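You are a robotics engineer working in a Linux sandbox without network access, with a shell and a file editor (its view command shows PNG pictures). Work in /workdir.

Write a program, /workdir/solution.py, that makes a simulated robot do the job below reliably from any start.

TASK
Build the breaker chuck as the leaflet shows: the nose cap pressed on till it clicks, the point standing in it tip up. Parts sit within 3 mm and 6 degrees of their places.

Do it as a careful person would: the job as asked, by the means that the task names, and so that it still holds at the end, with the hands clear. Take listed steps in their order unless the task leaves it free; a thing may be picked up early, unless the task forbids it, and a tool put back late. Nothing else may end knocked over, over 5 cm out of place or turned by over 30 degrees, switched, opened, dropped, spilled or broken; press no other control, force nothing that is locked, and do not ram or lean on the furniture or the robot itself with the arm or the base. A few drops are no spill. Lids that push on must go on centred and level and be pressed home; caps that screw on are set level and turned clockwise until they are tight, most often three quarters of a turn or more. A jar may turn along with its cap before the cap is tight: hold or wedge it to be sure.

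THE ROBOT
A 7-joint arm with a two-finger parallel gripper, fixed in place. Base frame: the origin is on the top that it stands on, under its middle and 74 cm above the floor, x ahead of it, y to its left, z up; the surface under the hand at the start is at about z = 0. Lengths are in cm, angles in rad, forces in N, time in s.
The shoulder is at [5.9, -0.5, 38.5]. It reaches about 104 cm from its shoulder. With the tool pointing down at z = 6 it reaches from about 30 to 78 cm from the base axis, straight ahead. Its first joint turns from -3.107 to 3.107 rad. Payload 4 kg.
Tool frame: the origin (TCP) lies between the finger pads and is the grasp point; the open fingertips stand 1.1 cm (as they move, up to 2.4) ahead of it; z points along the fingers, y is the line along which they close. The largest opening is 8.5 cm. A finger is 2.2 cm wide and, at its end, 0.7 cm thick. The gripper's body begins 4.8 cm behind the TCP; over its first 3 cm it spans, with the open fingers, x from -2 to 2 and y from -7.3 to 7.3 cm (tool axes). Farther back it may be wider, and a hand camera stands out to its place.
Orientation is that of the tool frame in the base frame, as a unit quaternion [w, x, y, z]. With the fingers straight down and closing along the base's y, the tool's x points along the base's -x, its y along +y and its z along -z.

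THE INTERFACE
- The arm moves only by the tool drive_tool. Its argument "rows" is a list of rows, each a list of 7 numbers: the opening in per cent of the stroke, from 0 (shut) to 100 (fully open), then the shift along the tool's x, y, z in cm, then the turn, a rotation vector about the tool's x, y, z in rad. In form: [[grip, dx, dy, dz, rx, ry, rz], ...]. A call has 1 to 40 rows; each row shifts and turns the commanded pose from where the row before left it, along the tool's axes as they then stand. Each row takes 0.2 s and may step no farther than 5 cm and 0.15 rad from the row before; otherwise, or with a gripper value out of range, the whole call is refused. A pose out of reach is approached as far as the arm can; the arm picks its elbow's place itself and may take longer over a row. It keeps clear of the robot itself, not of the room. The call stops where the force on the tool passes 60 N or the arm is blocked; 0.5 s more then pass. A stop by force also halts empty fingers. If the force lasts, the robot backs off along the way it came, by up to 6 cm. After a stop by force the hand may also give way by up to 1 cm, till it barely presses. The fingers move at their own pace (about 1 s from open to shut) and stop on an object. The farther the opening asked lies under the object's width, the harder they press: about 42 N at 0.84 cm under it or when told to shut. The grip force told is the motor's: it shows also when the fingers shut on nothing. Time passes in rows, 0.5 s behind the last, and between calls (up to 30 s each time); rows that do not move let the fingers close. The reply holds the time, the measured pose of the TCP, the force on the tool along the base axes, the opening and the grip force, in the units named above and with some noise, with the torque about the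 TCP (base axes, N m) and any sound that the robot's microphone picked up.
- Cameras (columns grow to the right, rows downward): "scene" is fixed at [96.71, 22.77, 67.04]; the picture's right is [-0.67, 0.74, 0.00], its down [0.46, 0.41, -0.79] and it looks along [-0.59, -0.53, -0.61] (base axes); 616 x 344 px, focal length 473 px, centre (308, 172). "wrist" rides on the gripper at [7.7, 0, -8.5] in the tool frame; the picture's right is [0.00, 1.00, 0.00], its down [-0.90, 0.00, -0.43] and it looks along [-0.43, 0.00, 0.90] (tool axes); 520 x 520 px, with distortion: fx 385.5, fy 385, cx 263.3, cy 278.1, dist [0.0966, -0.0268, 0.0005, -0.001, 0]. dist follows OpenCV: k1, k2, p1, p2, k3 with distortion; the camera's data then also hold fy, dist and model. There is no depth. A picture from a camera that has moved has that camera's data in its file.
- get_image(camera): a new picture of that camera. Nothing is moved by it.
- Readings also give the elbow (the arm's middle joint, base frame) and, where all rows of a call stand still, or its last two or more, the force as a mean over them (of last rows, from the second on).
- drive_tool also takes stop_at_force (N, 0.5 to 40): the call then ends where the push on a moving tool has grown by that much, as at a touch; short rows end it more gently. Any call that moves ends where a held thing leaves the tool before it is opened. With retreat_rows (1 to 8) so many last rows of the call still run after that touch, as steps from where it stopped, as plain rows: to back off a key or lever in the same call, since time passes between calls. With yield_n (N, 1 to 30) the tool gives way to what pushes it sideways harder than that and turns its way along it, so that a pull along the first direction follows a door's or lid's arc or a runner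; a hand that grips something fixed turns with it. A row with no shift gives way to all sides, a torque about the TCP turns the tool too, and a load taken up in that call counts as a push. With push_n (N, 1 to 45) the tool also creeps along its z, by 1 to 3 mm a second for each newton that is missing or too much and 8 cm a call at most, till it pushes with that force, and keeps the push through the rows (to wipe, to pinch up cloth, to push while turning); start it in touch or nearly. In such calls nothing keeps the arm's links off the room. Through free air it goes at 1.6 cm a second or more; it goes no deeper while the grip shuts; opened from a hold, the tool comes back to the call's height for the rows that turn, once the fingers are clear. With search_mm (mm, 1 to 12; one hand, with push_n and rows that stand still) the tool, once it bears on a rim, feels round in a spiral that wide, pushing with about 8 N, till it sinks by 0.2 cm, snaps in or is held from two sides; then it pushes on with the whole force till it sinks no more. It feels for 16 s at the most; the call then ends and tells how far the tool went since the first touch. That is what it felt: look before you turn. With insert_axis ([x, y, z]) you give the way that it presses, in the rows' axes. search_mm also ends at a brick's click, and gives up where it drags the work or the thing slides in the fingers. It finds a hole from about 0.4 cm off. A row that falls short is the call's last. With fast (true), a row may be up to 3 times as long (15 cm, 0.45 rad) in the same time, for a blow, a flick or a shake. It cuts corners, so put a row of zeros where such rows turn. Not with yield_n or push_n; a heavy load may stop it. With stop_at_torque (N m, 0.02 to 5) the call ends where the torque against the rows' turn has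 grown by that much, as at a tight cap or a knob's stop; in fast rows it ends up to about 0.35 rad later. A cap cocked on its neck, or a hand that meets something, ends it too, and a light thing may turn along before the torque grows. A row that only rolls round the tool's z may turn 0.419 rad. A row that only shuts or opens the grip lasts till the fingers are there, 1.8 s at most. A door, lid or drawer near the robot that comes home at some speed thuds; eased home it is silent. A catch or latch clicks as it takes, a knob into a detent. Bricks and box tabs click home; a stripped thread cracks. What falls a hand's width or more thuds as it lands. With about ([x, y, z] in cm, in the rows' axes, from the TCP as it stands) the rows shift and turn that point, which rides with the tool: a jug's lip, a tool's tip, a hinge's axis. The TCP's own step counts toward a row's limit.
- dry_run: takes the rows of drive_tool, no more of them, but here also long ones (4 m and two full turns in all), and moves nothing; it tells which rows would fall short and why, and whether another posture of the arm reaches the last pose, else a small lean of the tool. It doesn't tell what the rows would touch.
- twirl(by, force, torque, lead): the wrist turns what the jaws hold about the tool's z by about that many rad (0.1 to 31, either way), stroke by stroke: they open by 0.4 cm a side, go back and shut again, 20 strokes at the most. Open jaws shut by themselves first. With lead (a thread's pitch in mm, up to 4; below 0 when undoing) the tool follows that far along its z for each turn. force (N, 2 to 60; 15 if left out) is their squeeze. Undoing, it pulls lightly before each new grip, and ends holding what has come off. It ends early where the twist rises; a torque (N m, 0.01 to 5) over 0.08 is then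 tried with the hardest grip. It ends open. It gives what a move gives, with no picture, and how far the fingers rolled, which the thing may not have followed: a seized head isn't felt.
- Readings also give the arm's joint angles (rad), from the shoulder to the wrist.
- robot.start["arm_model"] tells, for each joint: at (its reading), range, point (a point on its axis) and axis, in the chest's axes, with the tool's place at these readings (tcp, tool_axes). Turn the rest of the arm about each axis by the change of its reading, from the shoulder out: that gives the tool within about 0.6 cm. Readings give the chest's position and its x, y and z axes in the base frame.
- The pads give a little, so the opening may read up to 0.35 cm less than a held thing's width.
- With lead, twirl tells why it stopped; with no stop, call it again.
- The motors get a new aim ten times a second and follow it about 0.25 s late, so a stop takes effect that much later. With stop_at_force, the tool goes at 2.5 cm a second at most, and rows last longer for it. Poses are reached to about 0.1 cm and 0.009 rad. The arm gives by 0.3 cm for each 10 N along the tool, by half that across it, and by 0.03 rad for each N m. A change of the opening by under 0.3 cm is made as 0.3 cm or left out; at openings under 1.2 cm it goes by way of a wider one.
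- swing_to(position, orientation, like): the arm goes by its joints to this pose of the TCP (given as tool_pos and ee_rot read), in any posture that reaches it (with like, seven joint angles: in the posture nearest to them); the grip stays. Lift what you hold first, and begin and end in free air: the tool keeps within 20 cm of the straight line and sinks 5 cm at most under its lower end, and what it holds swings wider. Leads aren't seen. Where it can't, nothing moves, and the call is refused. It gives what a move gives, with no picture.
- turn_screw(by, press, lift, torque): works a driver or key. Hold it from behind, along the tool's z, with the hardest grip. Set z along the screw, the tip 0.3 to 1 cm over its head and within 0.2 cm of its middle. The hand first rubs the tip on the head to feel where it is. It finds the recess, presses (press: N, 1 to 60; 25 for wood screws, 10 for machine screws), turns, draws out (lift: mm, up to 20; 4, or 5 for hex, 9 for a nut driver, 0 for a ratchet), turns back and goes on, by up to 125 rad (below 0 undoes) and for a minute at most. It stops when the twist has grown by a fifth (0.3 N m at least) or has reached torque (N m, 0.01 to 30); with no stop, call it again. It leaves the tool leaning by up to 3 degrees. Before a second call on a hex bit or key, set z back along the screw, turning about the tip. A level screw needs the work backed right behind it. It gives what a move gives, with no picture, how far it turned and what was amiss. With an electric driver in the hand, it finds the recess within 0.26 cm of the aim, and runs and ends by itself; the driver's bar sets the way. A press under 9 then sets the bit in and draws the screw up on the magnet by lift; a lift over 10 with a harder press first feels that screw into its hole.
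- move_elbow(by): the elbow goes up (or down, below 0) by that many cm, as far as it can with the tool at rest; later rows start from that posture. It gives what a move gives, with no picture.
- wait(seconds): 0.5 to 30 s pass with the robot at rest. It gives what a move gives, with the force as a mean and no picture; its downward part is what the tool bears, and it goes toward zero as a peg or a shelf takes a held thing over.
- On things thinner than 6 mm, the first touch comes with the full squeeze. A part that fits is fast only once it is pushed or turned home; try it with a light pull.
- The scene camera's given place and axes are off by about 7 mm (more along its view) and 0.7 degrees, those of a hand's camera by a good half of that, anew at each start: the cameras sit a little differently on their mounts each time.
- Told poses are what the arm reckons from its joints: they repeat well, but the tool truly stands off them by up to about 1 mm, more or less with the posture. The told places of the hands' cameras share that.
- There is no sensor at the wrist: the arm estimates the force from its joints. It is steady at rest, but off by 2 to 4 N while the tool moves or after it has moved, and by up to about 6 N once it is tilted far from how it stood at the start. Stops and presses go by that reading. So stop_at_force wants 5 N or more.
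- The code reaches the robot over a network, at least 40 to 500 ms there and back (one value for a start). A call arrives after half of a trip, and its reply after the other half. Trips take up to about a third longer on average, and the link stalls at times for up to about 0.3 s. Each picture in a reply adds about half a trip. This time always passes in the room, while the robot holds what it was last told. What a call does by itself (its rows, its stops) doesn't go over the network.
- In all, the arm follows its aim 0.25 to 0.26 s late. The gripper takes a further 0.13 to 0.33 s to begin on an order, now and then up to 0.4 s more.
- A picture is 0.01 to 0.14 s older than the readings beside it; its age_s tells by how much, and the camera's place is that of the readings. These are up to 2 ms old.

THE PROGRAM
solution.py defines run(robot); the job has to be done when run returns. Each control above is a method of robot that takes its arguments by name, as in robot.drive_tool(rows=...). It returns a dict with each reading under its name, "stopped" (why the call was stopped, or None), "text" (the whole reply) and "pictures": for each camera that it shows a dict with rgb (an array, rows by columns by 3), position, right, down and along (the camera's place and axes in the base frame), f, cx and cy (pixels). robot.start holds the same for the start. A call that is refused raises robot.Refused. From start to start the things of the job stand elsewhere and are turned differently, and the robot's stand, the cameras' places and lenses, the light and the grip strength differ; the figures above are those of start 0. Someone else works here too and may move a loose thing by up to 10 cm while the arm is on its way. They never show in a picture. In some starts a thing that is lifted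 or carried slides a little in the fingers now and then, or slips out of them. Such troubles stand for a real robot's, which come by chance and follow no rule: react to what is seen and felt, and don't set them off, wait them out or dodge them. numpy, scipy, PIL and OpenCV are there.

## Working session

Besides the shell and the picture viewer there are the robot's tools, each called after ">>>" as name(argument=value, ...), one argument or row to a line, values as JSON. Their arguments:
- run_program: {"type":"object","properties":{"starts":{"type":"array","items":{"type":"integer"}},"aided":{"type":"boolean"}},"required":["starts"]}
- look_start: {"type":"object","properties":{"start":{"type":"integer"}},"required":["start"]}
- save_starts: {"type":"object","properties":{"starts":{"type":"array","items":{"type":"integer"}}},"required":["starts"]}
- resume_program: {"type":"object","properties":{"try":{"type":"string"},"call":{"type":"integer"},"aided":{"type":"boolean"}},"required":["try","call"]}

Start 0 reads:
t: 0.0
tool_pos: [47.71, -26.01, 35.34]
ee_rot: [0.0, 0.0, 1.0, 0.0]
ft_force: [0.0, 0.0, 0.0]
ft_torque: [0.0, 0.0, 0.0]
grip_width: 8.51
grip_force: 0.0
joint angles: [-0.276, 0.492, 0.454, 1.421, -0.218, 1.279, -2.396]
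elbow: [25.2, -6.1, 75.41]
chest position: [0.01, -0.0, 38.46]
chest axes: [[1.0, -0.0004, 0.0], [0.0004, 1.0, 0.0], [0.0, 0.0, 1.0]]
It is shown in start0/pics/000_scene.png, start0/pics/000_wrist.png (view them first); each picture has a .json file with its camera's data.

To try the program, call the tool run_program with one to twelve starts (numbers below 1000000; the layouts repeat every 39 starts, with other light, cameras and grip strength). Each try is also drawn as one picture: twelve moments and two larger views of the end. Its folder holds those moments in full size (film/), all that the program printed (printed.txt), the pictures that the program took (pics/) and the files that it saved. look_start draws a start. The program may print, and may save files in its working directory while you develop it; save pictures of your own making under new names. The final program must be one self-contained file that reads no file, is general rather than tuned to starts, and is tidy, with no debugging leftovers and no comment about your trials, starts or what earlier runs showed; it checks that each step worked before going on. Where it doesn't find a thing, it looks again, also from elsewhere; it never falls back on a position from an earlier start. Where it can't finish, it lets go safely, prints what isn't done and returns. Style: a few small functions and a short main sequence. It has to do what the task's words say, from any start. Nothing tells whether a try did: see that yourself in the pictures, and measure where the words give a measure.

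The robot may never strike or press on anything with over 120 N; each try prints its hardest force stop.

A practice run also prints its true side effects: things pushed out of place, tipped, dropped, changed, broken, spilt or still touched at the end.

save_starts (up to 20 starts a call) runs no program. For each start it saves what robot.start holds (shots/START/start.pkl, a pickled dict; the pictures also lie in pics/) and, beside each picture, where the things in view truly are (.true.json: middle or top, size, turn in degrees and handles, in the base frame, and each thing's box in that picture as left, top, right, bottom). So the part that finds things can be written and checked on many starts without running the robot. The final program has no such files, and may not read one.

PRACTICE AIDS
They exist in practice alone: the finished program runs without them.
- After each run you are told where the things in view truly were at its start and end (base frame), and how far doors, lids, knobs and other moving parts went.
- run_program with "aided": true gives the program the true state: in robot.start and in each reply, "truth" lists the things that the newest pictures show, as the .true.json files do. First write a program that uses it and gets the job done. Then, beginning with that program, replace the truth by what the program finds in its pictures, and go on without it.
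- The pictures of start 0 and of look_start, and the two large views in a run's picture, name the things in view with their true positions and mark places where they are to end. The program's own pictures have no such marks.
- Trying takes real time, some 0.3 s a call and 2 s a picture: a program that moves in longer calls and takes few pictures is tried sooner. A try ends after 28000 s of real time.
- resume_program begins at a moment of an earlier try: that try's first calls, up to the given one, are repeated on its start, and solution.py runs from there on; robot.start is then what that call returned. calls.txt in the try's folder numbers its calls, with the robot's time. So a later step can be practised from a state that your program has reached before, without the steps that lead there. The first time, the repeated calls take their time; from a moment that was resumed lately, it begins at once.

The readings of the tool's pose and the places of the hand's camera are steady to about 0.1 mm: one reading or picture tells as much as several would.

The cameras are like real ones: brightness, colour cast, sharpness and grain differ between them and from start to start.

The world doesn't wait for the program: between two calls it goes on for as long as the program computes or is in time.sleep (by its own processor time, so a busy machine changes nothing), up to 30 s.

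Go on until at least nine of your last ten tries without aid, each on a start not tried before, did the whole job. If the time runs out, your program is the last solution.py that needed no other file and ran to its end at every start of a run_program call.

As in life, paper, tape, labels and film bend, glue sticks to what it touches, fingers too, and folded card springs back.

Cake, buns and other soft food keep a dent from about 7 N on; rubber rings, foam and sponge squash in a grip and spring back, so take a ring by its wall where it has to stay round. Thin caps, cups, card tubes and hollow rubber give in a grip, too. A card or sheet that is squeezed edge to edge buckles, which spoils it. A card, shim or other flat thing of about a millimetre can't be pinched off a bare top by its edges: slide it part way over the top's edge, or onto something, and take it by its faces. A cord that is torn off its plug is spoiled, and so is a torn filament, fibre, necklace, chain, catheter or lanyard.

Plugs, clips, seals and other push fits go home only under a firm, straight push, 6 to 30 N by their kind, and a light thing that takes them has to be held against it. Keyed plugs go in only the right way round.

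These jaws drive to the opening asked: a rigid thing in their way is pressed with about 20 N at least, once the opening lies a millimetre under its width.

```bash
cd /workdir; ls -laR . | head -50; cat start0/pics/*.json; nproc; free -g; python -c "import cv2, scipy, numpy, sys; print(cv2.__version__, scipy.__version__, numpy.__version__, sys.version)"
```

```text
.:
total 16
drwxr-xr-x  4 agent agent 4096 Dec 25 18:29 .
drwxr-xr-x 22 root  root  4096 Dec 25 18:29 ..
drwxr-xr-x  2 agent agent 4096 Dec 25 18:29 pics
drwxr-xr-x  3 agent agent 4096 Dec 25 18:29 start0

./pics:
total 8
drwxr-xr-x 2 agent agent 4096 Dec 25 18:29 .
drwxr-xr-x 4 agent agent 4096 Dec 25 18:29 ..

./start0:
total 12
drwxr-xr-x 3 agent agent 4096 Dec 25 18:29 .
drwxr-xr-x 4 agent agent 4096 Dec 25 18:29 ..
drwxr-xr-x 2 agent agent 4096 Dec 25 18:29 pics

./start0/pics:
total 640
drwxr-xr-x 2 agent agent   4096 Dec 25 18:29 .
drwxr-xr-x 3 agent agent   4096 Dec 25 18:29 ..
-rw-r--r-- 1 agent agent    193 Jan  1  1970 000_scene.json
-rw-r--r-- 1 agent agent 337722 Jan  1  1970 000_scene.png
-rw-r--r-- 1 agent agent    269 Jan  1  1970 000_wrist.json
-rw-r--r-- 1 agent agent 297636 Jan  1  1970 000_wrist.png
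{"position": [96.71, 22.77, 67.04], "right": [-0.67, 0.7424, 0.0], "down": [0.4563, 0.4118, -0.7889], "along": [-0.5856, -0.5285, -0.6146], "f": 472.6, "cx": 308.0, "cy": 172.0, "age_s": 0.092}{"position": [40.09, -25.96, 43.82], "right": [0.0014, 1.0, 0.0013], "down": [0.903, -0.0019, 0.4297], "along": [0.4297, 0.0005, -0.903], "f": 385.5, "cx": 263.3, "cy": 278.1, "fy": 385.0, "dist": [0.0966, -0.0268, 0.0005, -0.001, 0], "model": "radial", "age_s": 0.097}2
               total        used        free      shared  buff/cache   available
Mem:               3           0           3           0           0           3
Swap:              0           0           0
4.12.0 1.16.1 2.3.5 3.13.15 (main, Aug  5 2026, 12:25:43) [GCC 15.3.0]
```

View /workdir/start0/pics/000_scene.png

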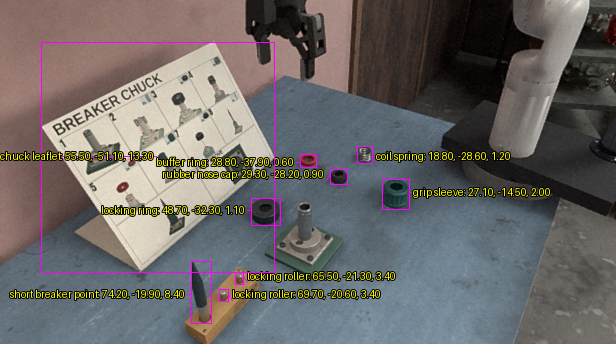

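View /workdir/start0/pics/000_wrist.png

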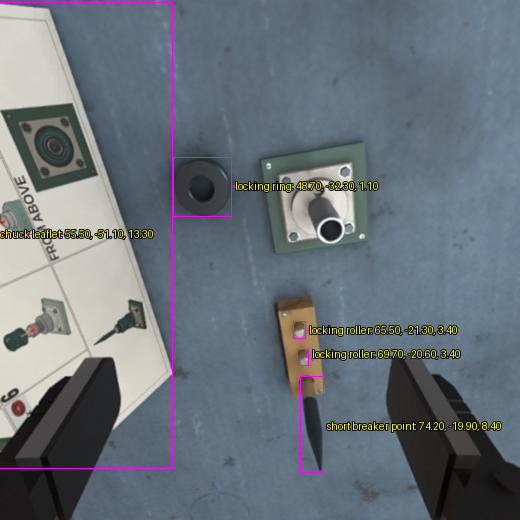

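>>> save_starts(
  starts=[0,1,2,3,4,5,6,7,8,9,10,11,12,13,14,15,16,17,18,19],
)

```text
shots/0: start.pkl, pics/000_scene.true.json, pics/000_wrist.true.json
shots/1: start.pkl, pics/000_scene.true.json, pics/000_wrist.true.json
shots/2: start.pkl, pics/000_scene.true.json, pics/000_wrist.true.json
shots/3: start.pkl, pics/000_scene.true.json, pics/000_wrist.true.json
shots/4: start.pkl, pics/000_scene.true.json, pics/000_wrist.true.json
shots/5: start.pkl, pics/000_scene.true.json, pics/000_wrist.true.json
shots/6: start.pkl, pics/000_scene.true.json, pics/000_wrist.true.json
shots/7: start.pkl, pics/000_scene.true.json, pics/000_wrist.true.json
shots/8: start.pkl, pics/000_scene.true.json, pics/000_wrist.true.json
shots/9: start.pkl, pics/000_scene.true.json, pics/000_wrist.true.json
shots/10: start.pkl, pics/000_scene.true.json, pics/000_wrist.true.json
shots/11: start.pkl, pics/000_scene.true.json, pics/000_wrist.true.json
shots/12: start.pkl, pics/000_scene.true.json, pics/000_wrist.true.json
shots/13: start.pkl, pics/000_scene.true.json, pics/000_wrist.true.json
shots/14: start.pkl, pics/000_scene.true.json, pics/000_wrist.true.json
shots/15: start.pkl, pics/000_scene.true.json, pics/000_wrist.true.json
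shots/16: start.pkl, pics/000_scene.true.json, pics/000_wrist.true.json
shots/17: start.pkl, pics/000_scene.true.json, pics/000_wrist.true.json
shots/18: start.pkl, pics/000_scene.true.json, pics/000_wrist.true.json
shots/19: start.pkl, pics/000_scene.true.json, pics/000_wrist.true.json
```

>>> look_start(
  start=1,
)

```text
t: 0.0
tool_pos: [15.67, 43.24, 37.61]
ee_rot: [0.0, 0.0, 1.0, 0.0]
ft_force: [0.0, 0.0, 0.0]
ft_torque: [0.0, 0.0, 0.0]
grip_width: 8.52
grip_force: 0.1
joint angles: [1.29, 0.351, -0.08, 1.529, 0.03, 1.264, 1.766]
elbow: [10.49, 13.7, 78.0]
chest position: [0.0, 0.0, 38.49]
chest axes: [[1.0, 0.0, 0.0], [0.0, 1.0, 0.0], [0.0, 0.0, 1.0]]
pictures: runs/002_start1/pics/000_scene.png, runs/002_start1/pics/000_wrist.png
```

```bash
cd /workdir; cat shots/0/pics/000_scene.true.json; echo; cat shots/0/pics/000_wrist.true.json; echo; ls shots/0/pics; python -c "
import pickle
d=pickle.load(open('shots/0/start.pkl','rb'))
for k,v in d.items():
    if k=='pictures':
        for c,p in v.items(): print(c,{a:(b.shape if hasattr(b,'shape') and a=='rgb' else b) for a,b in p.items()})
    else: print(k,':',v)
"
```

```text
{"time_s": 0.0, "things": [{"name": "locking roller", "centre": [69.7, -20.6, 3.4], "size": [1.2, 1.2, 2.8], "yaw": -171.0, "tilt": 0, "foot_top_z": [2.0, 4.8], "box": [219, 289, 228, 301]}, {"name": "locking roller", "centre": [65.5, -21.3, 3.4], "size": [1.2, 1.2, 2.8], "yaw": -171.0, "tilt": 0, "foot_top_z": [2.0, 4.8], "box": [235, 272, 243, 284]}, {"name": "locking ring", "centre": [48.7, -32.3, 1.1], "size": [6.0, 6.0, 2.1], "yaw": -19.0, "tilt": 0, "foot_top_z": [0.0, 2.1], "box": [251, 198, 280, 225]}, {"name": "coil spring", "centre": [18.8, -28.6, 1.2], "size": [3.6, 3.6, 2.4], "yaw": -153.0, "tilt": 0, "foot_top_z": [0.0, 2.4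], "box": [357, 146, 372, 163]}, {"name": "buffer ring", "centre": [28.8, -37.9, 0.6], "size": [4.0, 4.0, 1.1], "yaw": -36.0, "tilt": 0, "foot_top_z": [0.0, 1.1], "box": [300, 154, 316, 167]}, {"name": "grip sleeve", "centre": [27.1, -14.5, 2.0], "size": [5.4, 5.4, 4.0], "yaw": -75.0, "tilt": 0, "foot_top_z": [0.0, 4.0], "box": [382, 179, 409, 209]}, {"name": "short breaker point", "centre": [74.2, -19.9, 8.4], "size": [1.8, 1.8, 16.0], "yaw": -171.0, "tilt": 0, "foot_top_z": [0.4, 16.4], "box": [191, 261, 211, 323]}, {"name": "rubber nose cap", "centre": [29.3, -28.2, 0.9], "size": [3.8, 3.8, 1.7], "yaw": -6.0, "tilt": 0, "foot_top_z": [0.0, 1.7], "box": [330, 169, 347, 184]}, {"name": "chuck leaflet", "centre": [55.5, -51.1, 13.3], "size": [42.0, 19.3, 26.5], "yaw": -171.0, "tilt": 0, "foot_top_z": [0.0, 26.5], "box": [41, 42, 274, 272]}]}
{"time_s": 0.0, "things": [{"name": "locking roller", "centre": [69.7, -20.6, 3.4], "size": [1.2, 1.2, 2.8], "yaw": -171.0, "tilt": 0, "foot_top_z": [2.0, 4.8], "box": [297, 349, 308, 365]}, {"name": "locking roller", "centre": [65.5, -21.3, 3.4], "size": [1.2, 1.2, 2.8], "yaw": -171.0, "tilt": 0, "foot_top_z": [2.0, 4.8], "box": [293, 321, 305, 338]}, {"name": "locking ring", "centre": [48.7, -32.3, 1.1], "size": [6.0, 6.0, 2.1], "yaw": -19.0, "tilt": 0, "foot_top_z": [0.0, 2.1], "box": [173, 157, 231, 216]}, {"name": "coil spring", "centre": [18.8, -28.6, 1.2], "size": [3.6, 3.6, 2.4], "yaw": -153.0, "tilt": 0, "foot_top_z": [0.0, 2.4]}, {"name": "buffer ring", "centre": [28.8, -37.9, 0.6], "size": [4.0, 4.0, 1.1], "yaw": -36.0, "tilt": 0, "foot_top_z": [0.0, 1.1]}, {"name": "grip sleeve", "centre": [27.1, -14.5, 2.0], "size": [5.4, 5.4, 4.0], "yaw": -75.0, "tilt": 0, "foot_top_z": [0.0, 4.0]}, {"name": "short breaker point", "centre":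 [74.2, -19.9, 8.4], "size": [1.8, 1.8, 16.0], "yaw": -171.0, "tilt": 0, "foot_top_z": [0.4, 16.4], "box": [300, 376, 323, 472]}, {"name": "rubber nose cap", "centre": [29.3, -28.2, 0.9], "size": [3.8, 3.8, 1.7], "yaw": -6.0, "tilt": 0, "foot_top_z": [0.0, 1.7]}, {"name": "chuck leaflet", "centre": [55.5, -51.1, 13.3], "size": [42.0, 19.3, 26.5], "yaw": -171.0, "tilt": 0, "foot_top_z": [0.0, 26.5], "box": [-23, 2, 172, 468]}]}
000_scene.json
000_scene.png
000_scene.true.json
000_wrist.json
000_wrist.png
000_wrist.true.json
stopped : None
text : t: 0.0
tool_pos: [47.71, -26.01, 35.34]
ee_rot: [0.0, 0.0, 1.0, 0.0]
ft_force: [0.0, 0.0, 0.0]
ft_torque: [0.0, 0.0, 0.0]
grip_width: 8.51
grip_force: 0.0
joint angles: [-0.276, 0.492, 0.454, 1.421, -0.218, 1.279, -2.396]
elbow: [25.2, -6.1, 75.41]
chest position: [0.01, -0.0, 38.46]
chest axes: [[1.0, -0.0004, 0.0], [0.0004, 1.0, 0.0], [0.0, 0.0, 1.0]]
t : 0.0
tool_pos : [47.71, -26.01, 35.34]
ee_rot : [0.0, 0.0, 1.0, 0.0]
ft_force : [0.0, 0.0, 0.0]
ft_torque : [0.0, 0.0, 0.0]
grip_width : 8.51
grip_force : 0.0
joint angles : [-0.276, 0.492, 0.454, 1.421, -0.218, 1.279, -2.396]
elbow : [25.2, -6.1, 75.41]
chest position : [0.01, -0.0, 38.46]
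chest axes : [[1.0, -0.0004, 0.0], [0.0004, 1.0, 0.0], [0.0, 0.0, 1.0]]
scene {'position': array([96.71, 22.77, 67.04]), 'right': array([-0.67  ,  0.7424,  0.    ]), 'down': array([ 0.4563,  0.4118, -0.7889]), 'along': array([-0.5856, -0.5285, -0.6146]), 'f': 472.6, 'cx': 308.0, 'cy': 172.0, 'age_s': 0.092, 'rgb': (344, 616, 3)}
wrist {'position': array([ 40.09, -25.96,  43.82]), 'right': array([0.0014, 1.    , 0.0013]), 'down': array([ 0.903 , -0.0019,  0.4297]), 'along': array([ 4.297e-01,  5.000e-04, -9.030e-01]), 'f': 385.5, 'cx': 263.3, 'cy': 278.1, 'fy': 385.0, 'dist': array([ 0.0966, -0.0268,  0.0005, -0.001 ,  0.    ]), 'model': 'radial', 'age_s': 0.097, 'rgb': (520, 520, 3)}
arm_model : {'at': [-0.27629, 0.49148, 0.45344, 1.42035, -0.21764, 1.2795, -2.39634], 'range': [[-3.05433, 3.05433], [-2.19911, 2.19911], [-3.05433, 3.05433], [0.03491, 2.53073], [-3.05433, 3.05433], [-2.04204, 2.04204], [-3.05433, 3.05433]], 'point': [[6.0, 0.0, -12.83], [5.85, -0.52, 0.0], [15.23, -3.84, 18.55], [25.17, -6.06, 36.97], [40.23, -19.12, 30.85], [47.7, -25.99, 27.81], [47.71, -25.98, 11.06]], 'axis': [[0.0, 0.0, 1.0], [0.2728, 0.9621, 0.0], [-0.454, 0.1288, -0.8817], [0.6169, 0.7594, -0.2067], [-0.7037, 0.6498, 0.2873], [0.6785, 0.7346, 0.0001], [0.0, -0.0002, 1.0]], 'slides': [False, False, False, False, False, False, False], 'tcp': [47.71, -25.98, -3.14], 'tool_axes': [[-1.0, 0.0004, 0.0], [0.0004, 1.0, 0.0002], [0.0, 0.0002, -1.0]]}
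```

View /workdir/runs/002_start1/pics/000_scene.png

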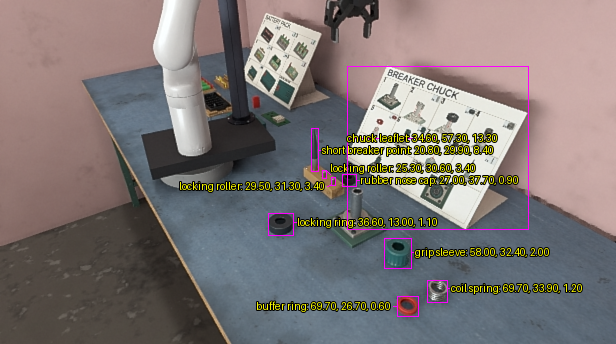

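View /workdir/runs/002_start1/pics/000_wrist.png

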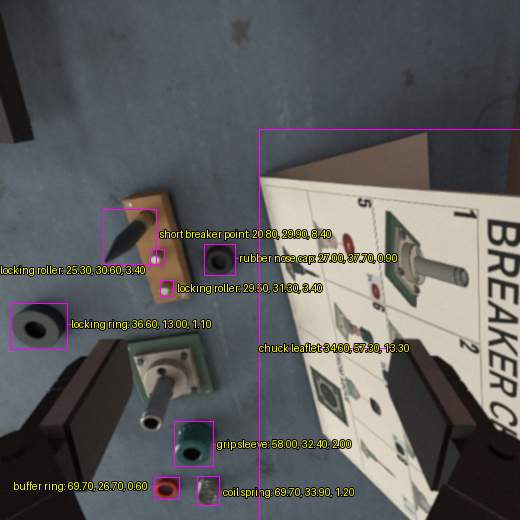

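>>> save_starts(
  starts=[20,21,22,23,24,25,26,27,28,29,30,31,32,33,34,35,36,37,38],
)

```text
shots/20: start.pkl, pics/000_scene.true.json, pics/000_wrist.true.json
shots/21: start.pkl, pics/000_scene.true.json, pics/000_wrist.true.json
shots/22: start.pkl, pics/000_scene.true.json, pics/000_wrist.true.json
shots/23: start.pkl, pics/000_scene.true.json, pics/000_wrist.true.json
shots/24: start.pkl, pics/000_scene.true.json, pics/000_wrist.true.json
shots/25: start.pkl, pics/000_scene.true.json, pics/000_wrist.true.json
shots/26: start.pkl, pics/000_scene.true.json, pics/000_wrist.true.json
shots/27: start.pkl, pics/000_scene.true.json, pics/000_wrist.true.json
shots/28: start.pkl, pics/000_scene.true.json, pics/000_wrist.true.json
shots/29: start.pkl, pics/000_scene.true.json, pics/000_wrist.true.json
shots/30: start.pkl, pics/000_scene.true.json, pics/000_wrist.true.json
shots/31: start.pkl, pics/000_scene.true.json, pics/000_wrist.true.json
shots/32: start.pkl, pics/000_scene.true.json, pics/000_wrist.true.json
shots/33: start.pkl, pics/000_scene.true.json, pics/000_wrist.true.json
shots/34: start.pkl, pics/000_scene.true.json, pics/000_wrist.true.json
shots/35: start.pkl, pics/000_scene.true.json, pics/000_wrist.true.json
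shots/36: start.pkl, pics/000_scene.true.json, pics/000_wrist.true.json
shots/37: start.pkl, pics/000_scene.true.json, pics/000_wrist.true.json
shots/38: start.pkl, pics/000_scene.true.json, pics/000_wrist.true.json
```

```bash
cd /workdir; mkdir -p dev view; cat > dev/sheet.py <<'E'
import pickle, numpy as np, cv2, json
for cam in ['scene','wrist']:
    for b in range(0,39,12):
        ims=[]
        for s in range(b,b+12):
            if s>38:
                ims.append(np.zeros_like(ims[0])); continue
            d=pickle.load(open(f'shots/{s}/start.pkl','rb'))
            im=d['pictures'][cam]['rgb'][:,:,::-1].copy()
            cv2.putText(im,str(s),(5,25),0,0.8,(0,255,255),2)
            ims.append(im)
        n=3 if cam=='scene' else 4
        cv2.imwrite(f'view/{cam}_{b}.png',np.vstack([np.hstack(ims[i:i+n]) for i in range(0,12,n)]))
for s in range(39):
    d=pickle.load(open(f'shots/{s}/start.pkl','rb'))
    t=json.load(open(f'shots/{s}/pics/000_scene.true.json'))['things']
    print(s,d['tool_pos'],d['ee_rot'],d['pictures']['scene']['position'],d['pictures']['scene']['f'])
    print('    ',' | '.join(f"{x['name'].split()[-2][:4]}{x['name'].split()[-1][:4]} {x['centre']}"+(f" y{x['yaw']}" if 'leaf' in x['name'] or 'point' in x['name'] else '') for x in t))
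E
python dev/sheet.py
```

```text
0 [47.71, -26.01, 35.34] [0.0, 0.0, 1.0, 0.0] [96.71 22.77 67.04] 472.6
     lockroll [69.7, -20.6, 3.4] | lockroll [65.5, -21.3, 3.4] | lockring [48.7, -32.3, 1.1] | coilspri [18.8, -28.6, 1.2] | buffring [28.8, -37.9, 0.6] | gripslee [27.1, -14.5, 2.0] | breapoin [74.2, -19.9, 8.4] y-171.0 | nosecap [29.3, -28.2, 0.9] | chucleaf [55.5, -51.1, 13.3] y-171.0
1 [15.67, 43.24, 37.61] [0.0, 0.0, 1.0, 0.0] [109.61 -12.6   67.76] 407.5
     lockroll [25.3, 30.6, 3.4] | lockroll [29.5, 31.3, 3.4] | lockring [36.6, 13.0, 1.1] | coilspri [69.7, 33.9, 1.2] | buffring [69.7, 26.7, 0.6] | gripslee [58.0, 32.4, 2.0] | breapoin [20.8, 29.9, 8.4] y9.0 | nosecap [27.0, 37.7, 0.9] | chucleaf [34.6, 57.3, 13.3] y14.0
2 [23.87, 36.65, 38.21] [0.0, 0.0, 1.0, 0.0] [104.02 -10.99  59.46] 467.5
     lockroll [25.3, 35.6, 3.4] | lockroll [29.5, 36.3, 3.4] | lockring [53.7, 42.7, 1.1] | coilspri [41.1, 47.7, 1.2] | buffring [31.3, 18.8, 0.6] | gripslee [57.9, 23.2, 2.0] | breapoin [20.8, 34.9, 8.4] y9.0 | nosecap [63.2, 36.8, 0.9]
3 [23.39, 49.01, 29.67] [-0.001, 0.0, 1.0, 0.0] [106.3   -2.59  77.15] 449.1
     lockroll [35.3, 35.6, 3.4] | lockroll [39.5, 36.3, 3.4] | lockring [67.3, 34.9, 1.1] | coilspri [76.5, 33.4, 1.2] | buffring [58.1, 45.3, 0.6] | gripslee [82.7, 45.4, 2.0] | breapoin [30.8, 34.9, 8.4] y9.0 | nosecap [23.9, 38.4, 0.9] | chucleaf [43.4, 63.3, 13.3] y2.0
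4 [46.91, 18.42, 28.79] [0.001, 0.0, 1.0, 0.0] [ 67.65 -70.81  83.84] 408.7
     lockroll [36.0, 7.3, 3.4] | lockroll [39.4, 4.8, 3.4] | lockring [77.2, -26.2, 1.1] | coilspri [63.9, -4.3, 1.2] | buffring [39.7, -19.9, 0.6] | gripslee [54.5, 5.1, 2.0] | breapoin [32.3, 10.0, 8.4] y-36.0 | nosecap [33.4, -2.8, 0.9] | chucleaf [69.2, 16.1, 13.3] y-42.0
5 [32.03, 40.73, 35.32] [0.0, 0.0, 1.0, 0.0] [100.98  -7.66  68.26] 375.6
     lockroll [40.3, 30.6, 3.4] | lockroll [44.5, 31.3, 3.4] | lockring [52.7, 39.9, 1.1] | coilspri [52.4, 19.8, 1.2] | buffring [63.7, 40.5, 0.6] | gripslee [70.2, 13.6, 2.0] | breapoin [35.8, 29.9, 8.4] y9.0 | nosecap [43.1, 38.0, 0.9] | chucleaf [51.2, 55.4, 13.3] y-1.0
6 [54.33, 0.23, 31.27] [0.0, 0.0, 1.0, 0.0] [137.92  36.39  95.86] 472.6
     lockroll [69.7, -20.6, 3.4] | lockroll [65.5, -21.3, 3.4] | lockring [43.3, -32.0, 1.1] | coilspri [45.8, -9.6, 1.2] | buffring [22.5, -41.0, 0.6] | gripslee [25.0, -24.7, 2.0] | breapoin [74.2, -19.9, 8.4] y-171.0 | nosecap [86.5, -11.9, 0.9]
7 [50.02, 21.23, 28.59] [0.0, 0.0, 1.0, 0.0] [ 61.7  116.22  93.84] 472.6
     lockroll [56.8, 41.8, 3.4] | lockroll [54.3, 38.4, 3.4] | lockring [47.0, 16.9, 1.1] | coilspri [36.5, 2.8, 1.2] | buffring [55.7, 27.2, 0.6] | gripslee [26.1, 29.5, 2.0] | breapoin [59.5, 45.5, 8.4] y-126.0 | nosecap [48.0, 46.8, 0.9] | chucleaf [64.2, 7.8, 13.3] y-129.0
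8 [50.94, -18.82, 30.93] [0.0, 0.001, 1.0, 0.0] [ 50.65 -72.24  64.68] 472.6
     lockroll [36.0, 14.4, 3.4] | lockroll [39.4, 11.9, 3.4] | lockring [63.3, -7.5, 1.1] | coilspri [54.0, -15.2, 1.2] | buffring [70.7, -13.3, 0.6] | gripslee [45.0, -11.3, 2.0] | breapoin [32.3, 17.1, 8.4] y-36.0 | nosecap [38.6, 0.8, 0.9]
9 [54.34, 0.22, 34.07] [0.001, 0.0, 1.0, 0.0] [-16.46   1.56  62.79] 469.1
     lockroll [25.3, 25.6, 3.4] | lockroll [29.5, 26.3, 3.4] | lockring [32.7, 38.0, 1.1] | coilspri [72.8, 24.8, 1.2] | buffring [44.3, 37.7, 0.6] | gripslee [81.1, 35.0, 2.0] | breapoin [20.8, 24.9, 8.4] y9.0 | nosecap [59.4, 30.0, 0.9]
10 [47.19, 20.81, 31.77] [0.0, 0.0, 1.0, 0.0] [111.74  -4.14  69.58] 416.7
     lockroll [30.3, 25.6, 3.4] | lockroll [34.5, 26.3, 3.4] | lockring [77.8, 23.8, 1.1] | coilspri [64.8, 35.6, 1.2] | buffring [42.3, 37.3, 0.6] | gripslee [50.9, 11.8, 2.0] | breapoin [25.8, 24.9, 8.4] y9.0 | nosecap [30.7, 5.9, 0.9] | chucleaf [41.6, 55.6, 13.3] y7.0
11 [54.56, -8.32, 34.43] [0.0, -0.001, 1.0, 0.0] [ 59.19 -70.19  78.7 ] 472.6
     lockroll [36.0, 14.4, 3.4] | lockroll [39.4, 11.9, 3.4] | lockring [81.2, -9.6, 1.1] | coilspri [42.6, 4.8, 1.2] | buffring [56.8, -15.2, 0.6] | gripslee [64.6, -3.8, 2.0] | breapoin [32.3, 17.1, 8.4] y-36.0 | nosecap [34.4, 0.0, 0.9] | chucleaf [64.2, 22.8, 13.3] y-48.0
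12 [53.81, 7.6, 34.42] [0.0, 0.0, 1.0, 0.0] [104.3   -7.04  73.5 ] 380.9
     lockroll [34.5, 26.3, 3.4] | lockring [61.4, 18.4, 1.1] | coilspri [40.3, 17.3, 1.2] | buffring [44.6, 36.2, 0.6] | gripslee [73.7, 13.3, 2.0] | breapoin [25.8, 24.9, 8.4] y9.0 | nosecap [61.2, 30.5, 0.9]
13 [12.07, 43.35, 37.14] [0.0, 0.0, 1.0, 0.0] [-35.52  92.13  81.4 ] 472.6
     lockroll [20.6, 69.7, 3.4] | lockroll [21.3, 65.5, 3.4] | lockring [5.8, 37.5, 1.1] | coilspri [27.3, 43.5, 1.2] | buffring [42.4, 22.4, 0.6] | gripslee [25.3, 33.6, 2.0] | breapoin [19.9, 74.2, 8.4] y-81.0 | nosecap [28.6, 60.0, 0.9]
14 [54.3, -2.34, 30.61] [0.0, 0.0, 1.0, 0.0] [98.69 13.88 89.09] 394.9
     lockroll [29.5, 31.3, 3.4] | lockring [56.8, 28.0, 1.1] | coilspri [65.0, 43.3, 1.2] | buffring [53.3, 38.6, 0.6] | gripslee [76.0, 45.4, 2.0] | breapoin [20.8, 29.9, 8.4] y9.0 | nosecap [25.5, 38.6, 0.9]
15 [40.03, 16.07, 35.89] [0.0, 0.001, 1.0, -0.002] [ 93.58 -11.89  86.28] 472.6
     lockroll [35.3, 25.6, 3.4] | lockroll [39.5, 26.3, 3.4] | lockring [69.7, 36.5, 1.1] | coilspri [46.4, 30.1, 1.2] | buffring [66.0, 27.2, 0.6] | gripslee [79.1, 42.5, 2.0] | breapoin [30.8, 24.9, 8.4] y9.0 | nosecap [45.1, 7.0, 0.9]
16 [10.98, 50.53, 30.91] [0.0, 0.0, 1.0, 0.0] [96.61  8.65 88.36] 351.3
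     lockring [55.8, 39.6, 1.1] | coilspri [58.1, 21.1, 1.2] | buffring [76.2, 41.7, 0.6] | gripslee [64.5, 40.1, 2.0] | breapoin [25.8, 29.9, 8.4] y9.0 | nosecap [70.2, 21.1, 0.9] | chucleaf [44.1, 58.8, 13.3] y11.0 | circboar [-15.4, 33.5, 0.7]
17 [46.31, 11.73, 31.72] [0.0, 0.0, 1.0, 0.0] [98.11 -8.   76.94] 398.6
     lockroll [30.3, 30.6, 3.4] | lockroll [34.5, 31.3, 3.4] | lockring [64.6, 35.6, 1.1] | coilspri [52.0, 19.2, 1.2] | buffring [70.8, 22.7, 0.6] | gripslee [42.2, 38.8, 2.0] | breapoin [25.8, 29.9, 8.4] y9.0 | nosecap [63.0, 19.6, 0.9]
18 [47.02, 27.15, 37.67] [-0.001, 0.001, 1.0, 0.0] [115.64 -17.44  43.03] 472.6
     lockroll [25.3, 25.6, 3.4] | lockroll [29.5, 26.3, 3.4] | lockring [53.0, 31.3, 1.1] | coilspri [37.0, 15.3, 1.2] | buffring [61.8, 25.7, 0.6] | gripslee [68.5, 56.8, 2.0] | breapoin [20.8, 24.9, 8.4] y9.0 | nosecap [34.4, 21.4, 0.9] | chucleaf [38.1, 48.9, 13.3] y0.0
19 [44.17, 30.99, 34.71] [0.001, 0.0, 1.0, 0.0] [ 59.75 -73.71 116.35] 472.6
     lockroll [36.0, 14.4, 3.4] | lockroll [39.4, 11.9, 3.4] | lockring [54.6, -12.4, 1.1] | coilspri [54.5, 11.3, 1.2] | buffring [70.6, -18.9, 0.6] | gripslee [78.2, -11.0, 2.0] | breapoin [32.3, 17.1, 8.4] y-36.0 | nosecap [40.8, 22.6, 0.9] | chucleaf [69.4, 21.8, 13.3] y-35.0
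20 [51.04, -18.7, 29.29] [0.001, 0.0, 1.0, 0.001] [114.89  -2.67  79.6 ] 472.6
     lockroll [40.3, 25.6, 3.4] | lockroll [44.5, 26.3, 3.4] | lockring [72.5, 18.9, 1.1] | coilspri [70.3, 31.5, 1.2] | buffring [78.3, 35.9, 0.6] | gripslee [61.6, 39.0, 2.0] | breapoin [35.8, 24.9, 8.4] y9.0 | nosecap [48.8, 36.5, 0.9]
21 [26.21, 44.4, 36.82] [0.0, 0.0, 1.0, 0.001] [114.26  -1.37  77.3 ] 364.2
     lockroll [35.3, 30.6, 3.4] | lockroll [39.5, 31.3, 3.4] | lockring [35.0, 39.6, 1.1] | coilspri [74.8, 22.3, 1.2] | buffring [45.6, 33.7, 0.6] | gripslee [88.0, 34.4, 2.0] | breapoin [30.8, 29.9, 8.4] y9.0 | nosecap [56.5, 16.7, 0.9] | chucleaf [44.3, 59.6, 13.3] y5.0
22 [36.41, 28.05, 35.26] [0.0, 0.001, 1.0, 0.0] [104.26   8.53  74.99] 457.1
     lockroll [25.3, 30.6, 3.4] | lockroll [29.5, 31.3, 3.4] | lockring [37.8, 38.9, 1.1] | coilspri [67.1, 49.4, 1.2] | buffring [60.1, 34.2, 0.6] | gripslee [72.0, 37.0, 2.0] | breapoin [20.8, 29.9, 8.4] y9.0 | nosecap [48.2, 17.6, 0.9] | chucleaf [32.0, 57.4, 13.3] y9.0
23 [50.98, -18.94, 29.98] [0.0, 0.0, 1.0, -0.001] [129.82 -29.01  93.04] 472.6
     lockring [55.2, 9.7, 1.1] | coilspri [46.2, 28.4, 1.2] | buffring [72.0, 16.5, 0.6] | gripslee [58.3, 21.3, 2.0] | breapoin [20.8, 19.9, 8.4] y9.0 | nosecap [21.9, 28.4, 0.9]
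24 [51.57, 14.1, 37.37] [0.001, -0.001, 1.0, 0.0] [119.41  -0.29  68.84] 454.1
     lockroll [35.3, 35.6, 3.4] | lockroll [39.5, 36.3, 3.4] | lockring [47.7, 17.9, 1.1] | coilspri [42.6, 46.9, 1.2] | buffring [77.3, 34.1, 0.6] | gripslee [67.5, 42.0, 2.0] | breapoin [30.8, 34.9, 8.4] y9.0 | nosecap [25.2, 28.9, 0.9]
25 [54.12, 6.51, 34.4] [0.0, 0.0, 1.0, 0.0] [ 37.42 109.73 104.  ] 472.6
     lockroll [63.8, 34.7, 3.4] | lockroll [61.4, 31.3, 3.4] | lockring [51.7, -18.5, 1.1] | coilspri [39.4, 3.8, 1.2] | buffring [39.6, 28.2, 0.6] | gripslee [42.2, -10.7, 2.0] | breapoin [66.5, 38.4, 8.4] y-126.0 | nosecap [52.8, 32.7, 0.9] | chucleaf [75.0, 8.8, 13.3] y-110.0
26 [11.87, 44.45, 34.09] [0.0, 0.0, 1.0, 0.0] [108.49  -2.68  65.69] 446.1
     lockroll [25.3, 20.6, 3.4] | lockroll [29.5, 21.3, 3.4] | lockring [56.4, 11.2, 1.1] | coilspri [30.1, 28.6, 1.2] | buffring [38.1, 32.8, 0.6] | gripslee [60.7, 31.6, 2.0] | breapoin [20.8, 19.9, 8.4] y9.0 | nosecap [22.2, 25.6, 0.9] | chucleaf [40.1, 50.8, 13.3] y8.0
27 [45.19, 8.85, 39.53] [0.002, 0.0, 1.0, 0.0] [106.24 -20.97  61.8 ] 472.6
     lockroll [25.3, 20.6, 3.4] | lockroll [29.5, 21.3, 3.4] | lockring [39.6, 30.1, 1.1] | coilspri [58.5, 10.1, 1.2] | buffring [29.3, 27.8, 0.6] | gripslee [69.1, 34.9, 2.0] | breapoin [20.8, 19.9, 8.4] y9.0 | nosecap [41.7, 1.7, 0.9]
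28 [47.46, 12.66, 35.5] [0.001, 0.0, 1.0, 0.001] [148.84  -0.16  85.82] 472.6
     lockroll [40.3, 25.6, 3.4] | lockroll [44.5, 26.3, 3.4] | lockring [75.1, 20.3, 1.1] | coilspri [82.1, 28.6, 1.2] | buffring [50.4, 31.0, 0.6] | gripslee [77.2, 38.5, 2.0] | breapoin [35.8, 24.9, 8.4] y9.0 | nosecap [33.1, 33.2, 0.9]
29 [44.27, 4.5, 35.82] [0.0, 0.0, 1.0, 0.0] [128.49   3.8   63.23] 467.8
     lockroll [35.3, 30.6, 3.4] | lockroll [39.5, 31.3, 3.4] | lockring [73.3, 23.2, 1.1] | coilspri [84.4, 46.0, 1.2] | buffring [72.2, 33.4, 0.6] | gripslee [43.2, 40.3, 2.0] | breapoin [30.8, 29.9, 8.4] y9.0 | nosecap [25.5, 21.6, 0.9]
30 [41.05, 15.79, 38.28] [0.0, 0.0, 1.0, 0.001] [127.85   0.3  102.83] 472.6
     lockroll [35.3, 35.6, 3.4] | lockroll [39.5, 36.3, 3.4] | lockring [70.1, 41.6, 1.1] | coilspri [45.5, 43.2, 1.2] | buffring [61.4, 44.6, 0.6] | gripslee [62.2, 22.8, 2.0] | breapoin [30.8, 34.9, 8.4] y9.0 | nosecap [53.0, 22.6, 0.9]
31 [31.82, 33.19, 38.77] [0.0, 0.0, 1.0, 0.0] [54.52 74.16 86.36] 455.5
     lockroll [63.8, 34.7, 3.4] | lockroll [61.4, 31.3, 3.4] | lockring [39.6, -0.4, 1.1] | coilspri [53.0, 4.4, 1.2] | buffring [40.3, 15.0, 0.6] | gripslee [63.8, 24.1, 2.0] | breapoin [66.5, 38.4, 8.4] y-126.0 | nosecap [75.6, 37.6, 0.9]
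32 [9.27, 45.01, 36.32] [0.0, 0.0, 1.0, 0.0] [110.43   2.52  81.13] 332.2
     lockroll [35.3, 35.6, 3.4] | lockroll [39.5, 36.3, 3.4] | lockring [64.2, 32.6, 1.1] | coilspri [43.7, 24.6, 1.2] | buffring [72.0, 46.1, 0.6] | gripslee [89.3, 38.5, 2.0] | breapoin [30.8, 34.9, 8.4] y9.0 | nosecap [51.6, 44.5, 0.9] | circboar [-10.4, 38.5, 0.7] | battcove [-10.7, 27.3, 2.1]
33 [20.43, 46.38, 31.65] [0.0, -0.001, 1.0, 0.001] [133.69 -16.61 108.42] 472.6
     lockroll [40.3, 25.6, 3.4] | lockring [67.7, 37.1, 1.1] | coilspri [50.4, 23.9, 1.2] | buffring [43.6, 34.8, 0.6] | gripslee [88.9, 28.1, 2.0] | breapoin [35.8, 24.9, 8.4] y9.0 | nosecap [58.6, 7.3, 0.9] | circboar [-5.4, 28.5, 0.7]
34 [35.74, 40.95, 29.17] [0.0, 0.0, 1.0, 0.001] [106.   -19.33  58.1 ] 472.6
     lockroll [30.3, 25.6, 3.4] | lockroll [34.5, 26.3, 3.4] | lockring [40.6, 37.1, 1.1] | coilspri [61.5, 21.8, 1.2] | buffring [61.5, 34.3, 0.6] | gripslee [72.2, 33.4, 2.0] | breapoin [25.8, 24.9, 8.4] y9.0 | nosecap [37.9, 18.8, 0.9] | chucleaf [44.1, 53.5, 13.3] y0.0
35 [15.53, 44.65, 31.23] [0.0, -0.001, 1.0, 0.001] [113.69   3.8  110.83] 472.6
     lockroll [30.3, 25.6, 3.4] | lockring [30.8, 35.7, 1.1] | coilspri [60.6, 16.2, 1.2] | buffring [70.2, 32.6, 0.6] | gripslee [52.4, 37.3, 2.0] | breapoin [25.8, 24.9, 8.4] y9.0 | nosecap [16.6, 17.0, 0.9] | chucleaf [49.2, 56.1, 13.3] y9.0
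36 [34.37, 43.77, 30.03] [0.0, 0.0, 1.0, 0.0] [126.43 -44.95  81.01] 472.6
     lockroll [30.3, 25.6, 3.4] | lockroll [34.5, 26.3, 3.4] | lockring [62.8, 19.6, 1.1] | coilspri [41.1, 35.4, 1.2] | buffring [46.8, 14.0, 0.6] | gripslee [73.3, 24.0, 2.0] | breapoin [25.8, 24.9, 8.4] y9.0 | nosecap [25.5, 34.6, 0.9] | chucleaf [50.1, 52.1, 13.3] y-8.0
37 [24.37, 37.81, 30.95] [0.0, 0.0, 1.0, 0.001] [ 10.65 -25.5   59.61] 472.6
     lockroll [35.3, 35.6, 3.4] | lockroll [39.5, 36.3, 3.4] | lockring [71.0, 39.7, 1.1] | coilspri [75.0, 23.4, 1.2] | buffring [66.9, 28.6, 0.6] | gripslee [85.0, 39.7, 2.0] | breapoin [30.8, 34.9, 8.4] y9.0 | nosecap [35.0, 42.1, 0.9] | chucleaf [53.9, 61.9, 13.3] y18.0
38 [28.34, 46.31, 30.76] [-0.001, 0.0, 1.0, -0.001] [91.27  9.66 83.67] 385.4
     lockroll [29.5, 21.3, 3.4] | lockring [57.8, 32.4, 1.1] | coilspri [62.6, 11.9, 1.2] | buffring [68.0, 25.2, 0.6] | gripslee [45.8, 32.4, 2.0] | breapoin [20.8, 19.9, 8.4] y9.0 | nosecap [35.8, 32.0, 0.9] | chucleaf [39.5, 51.1, 13.3] y9.0
```

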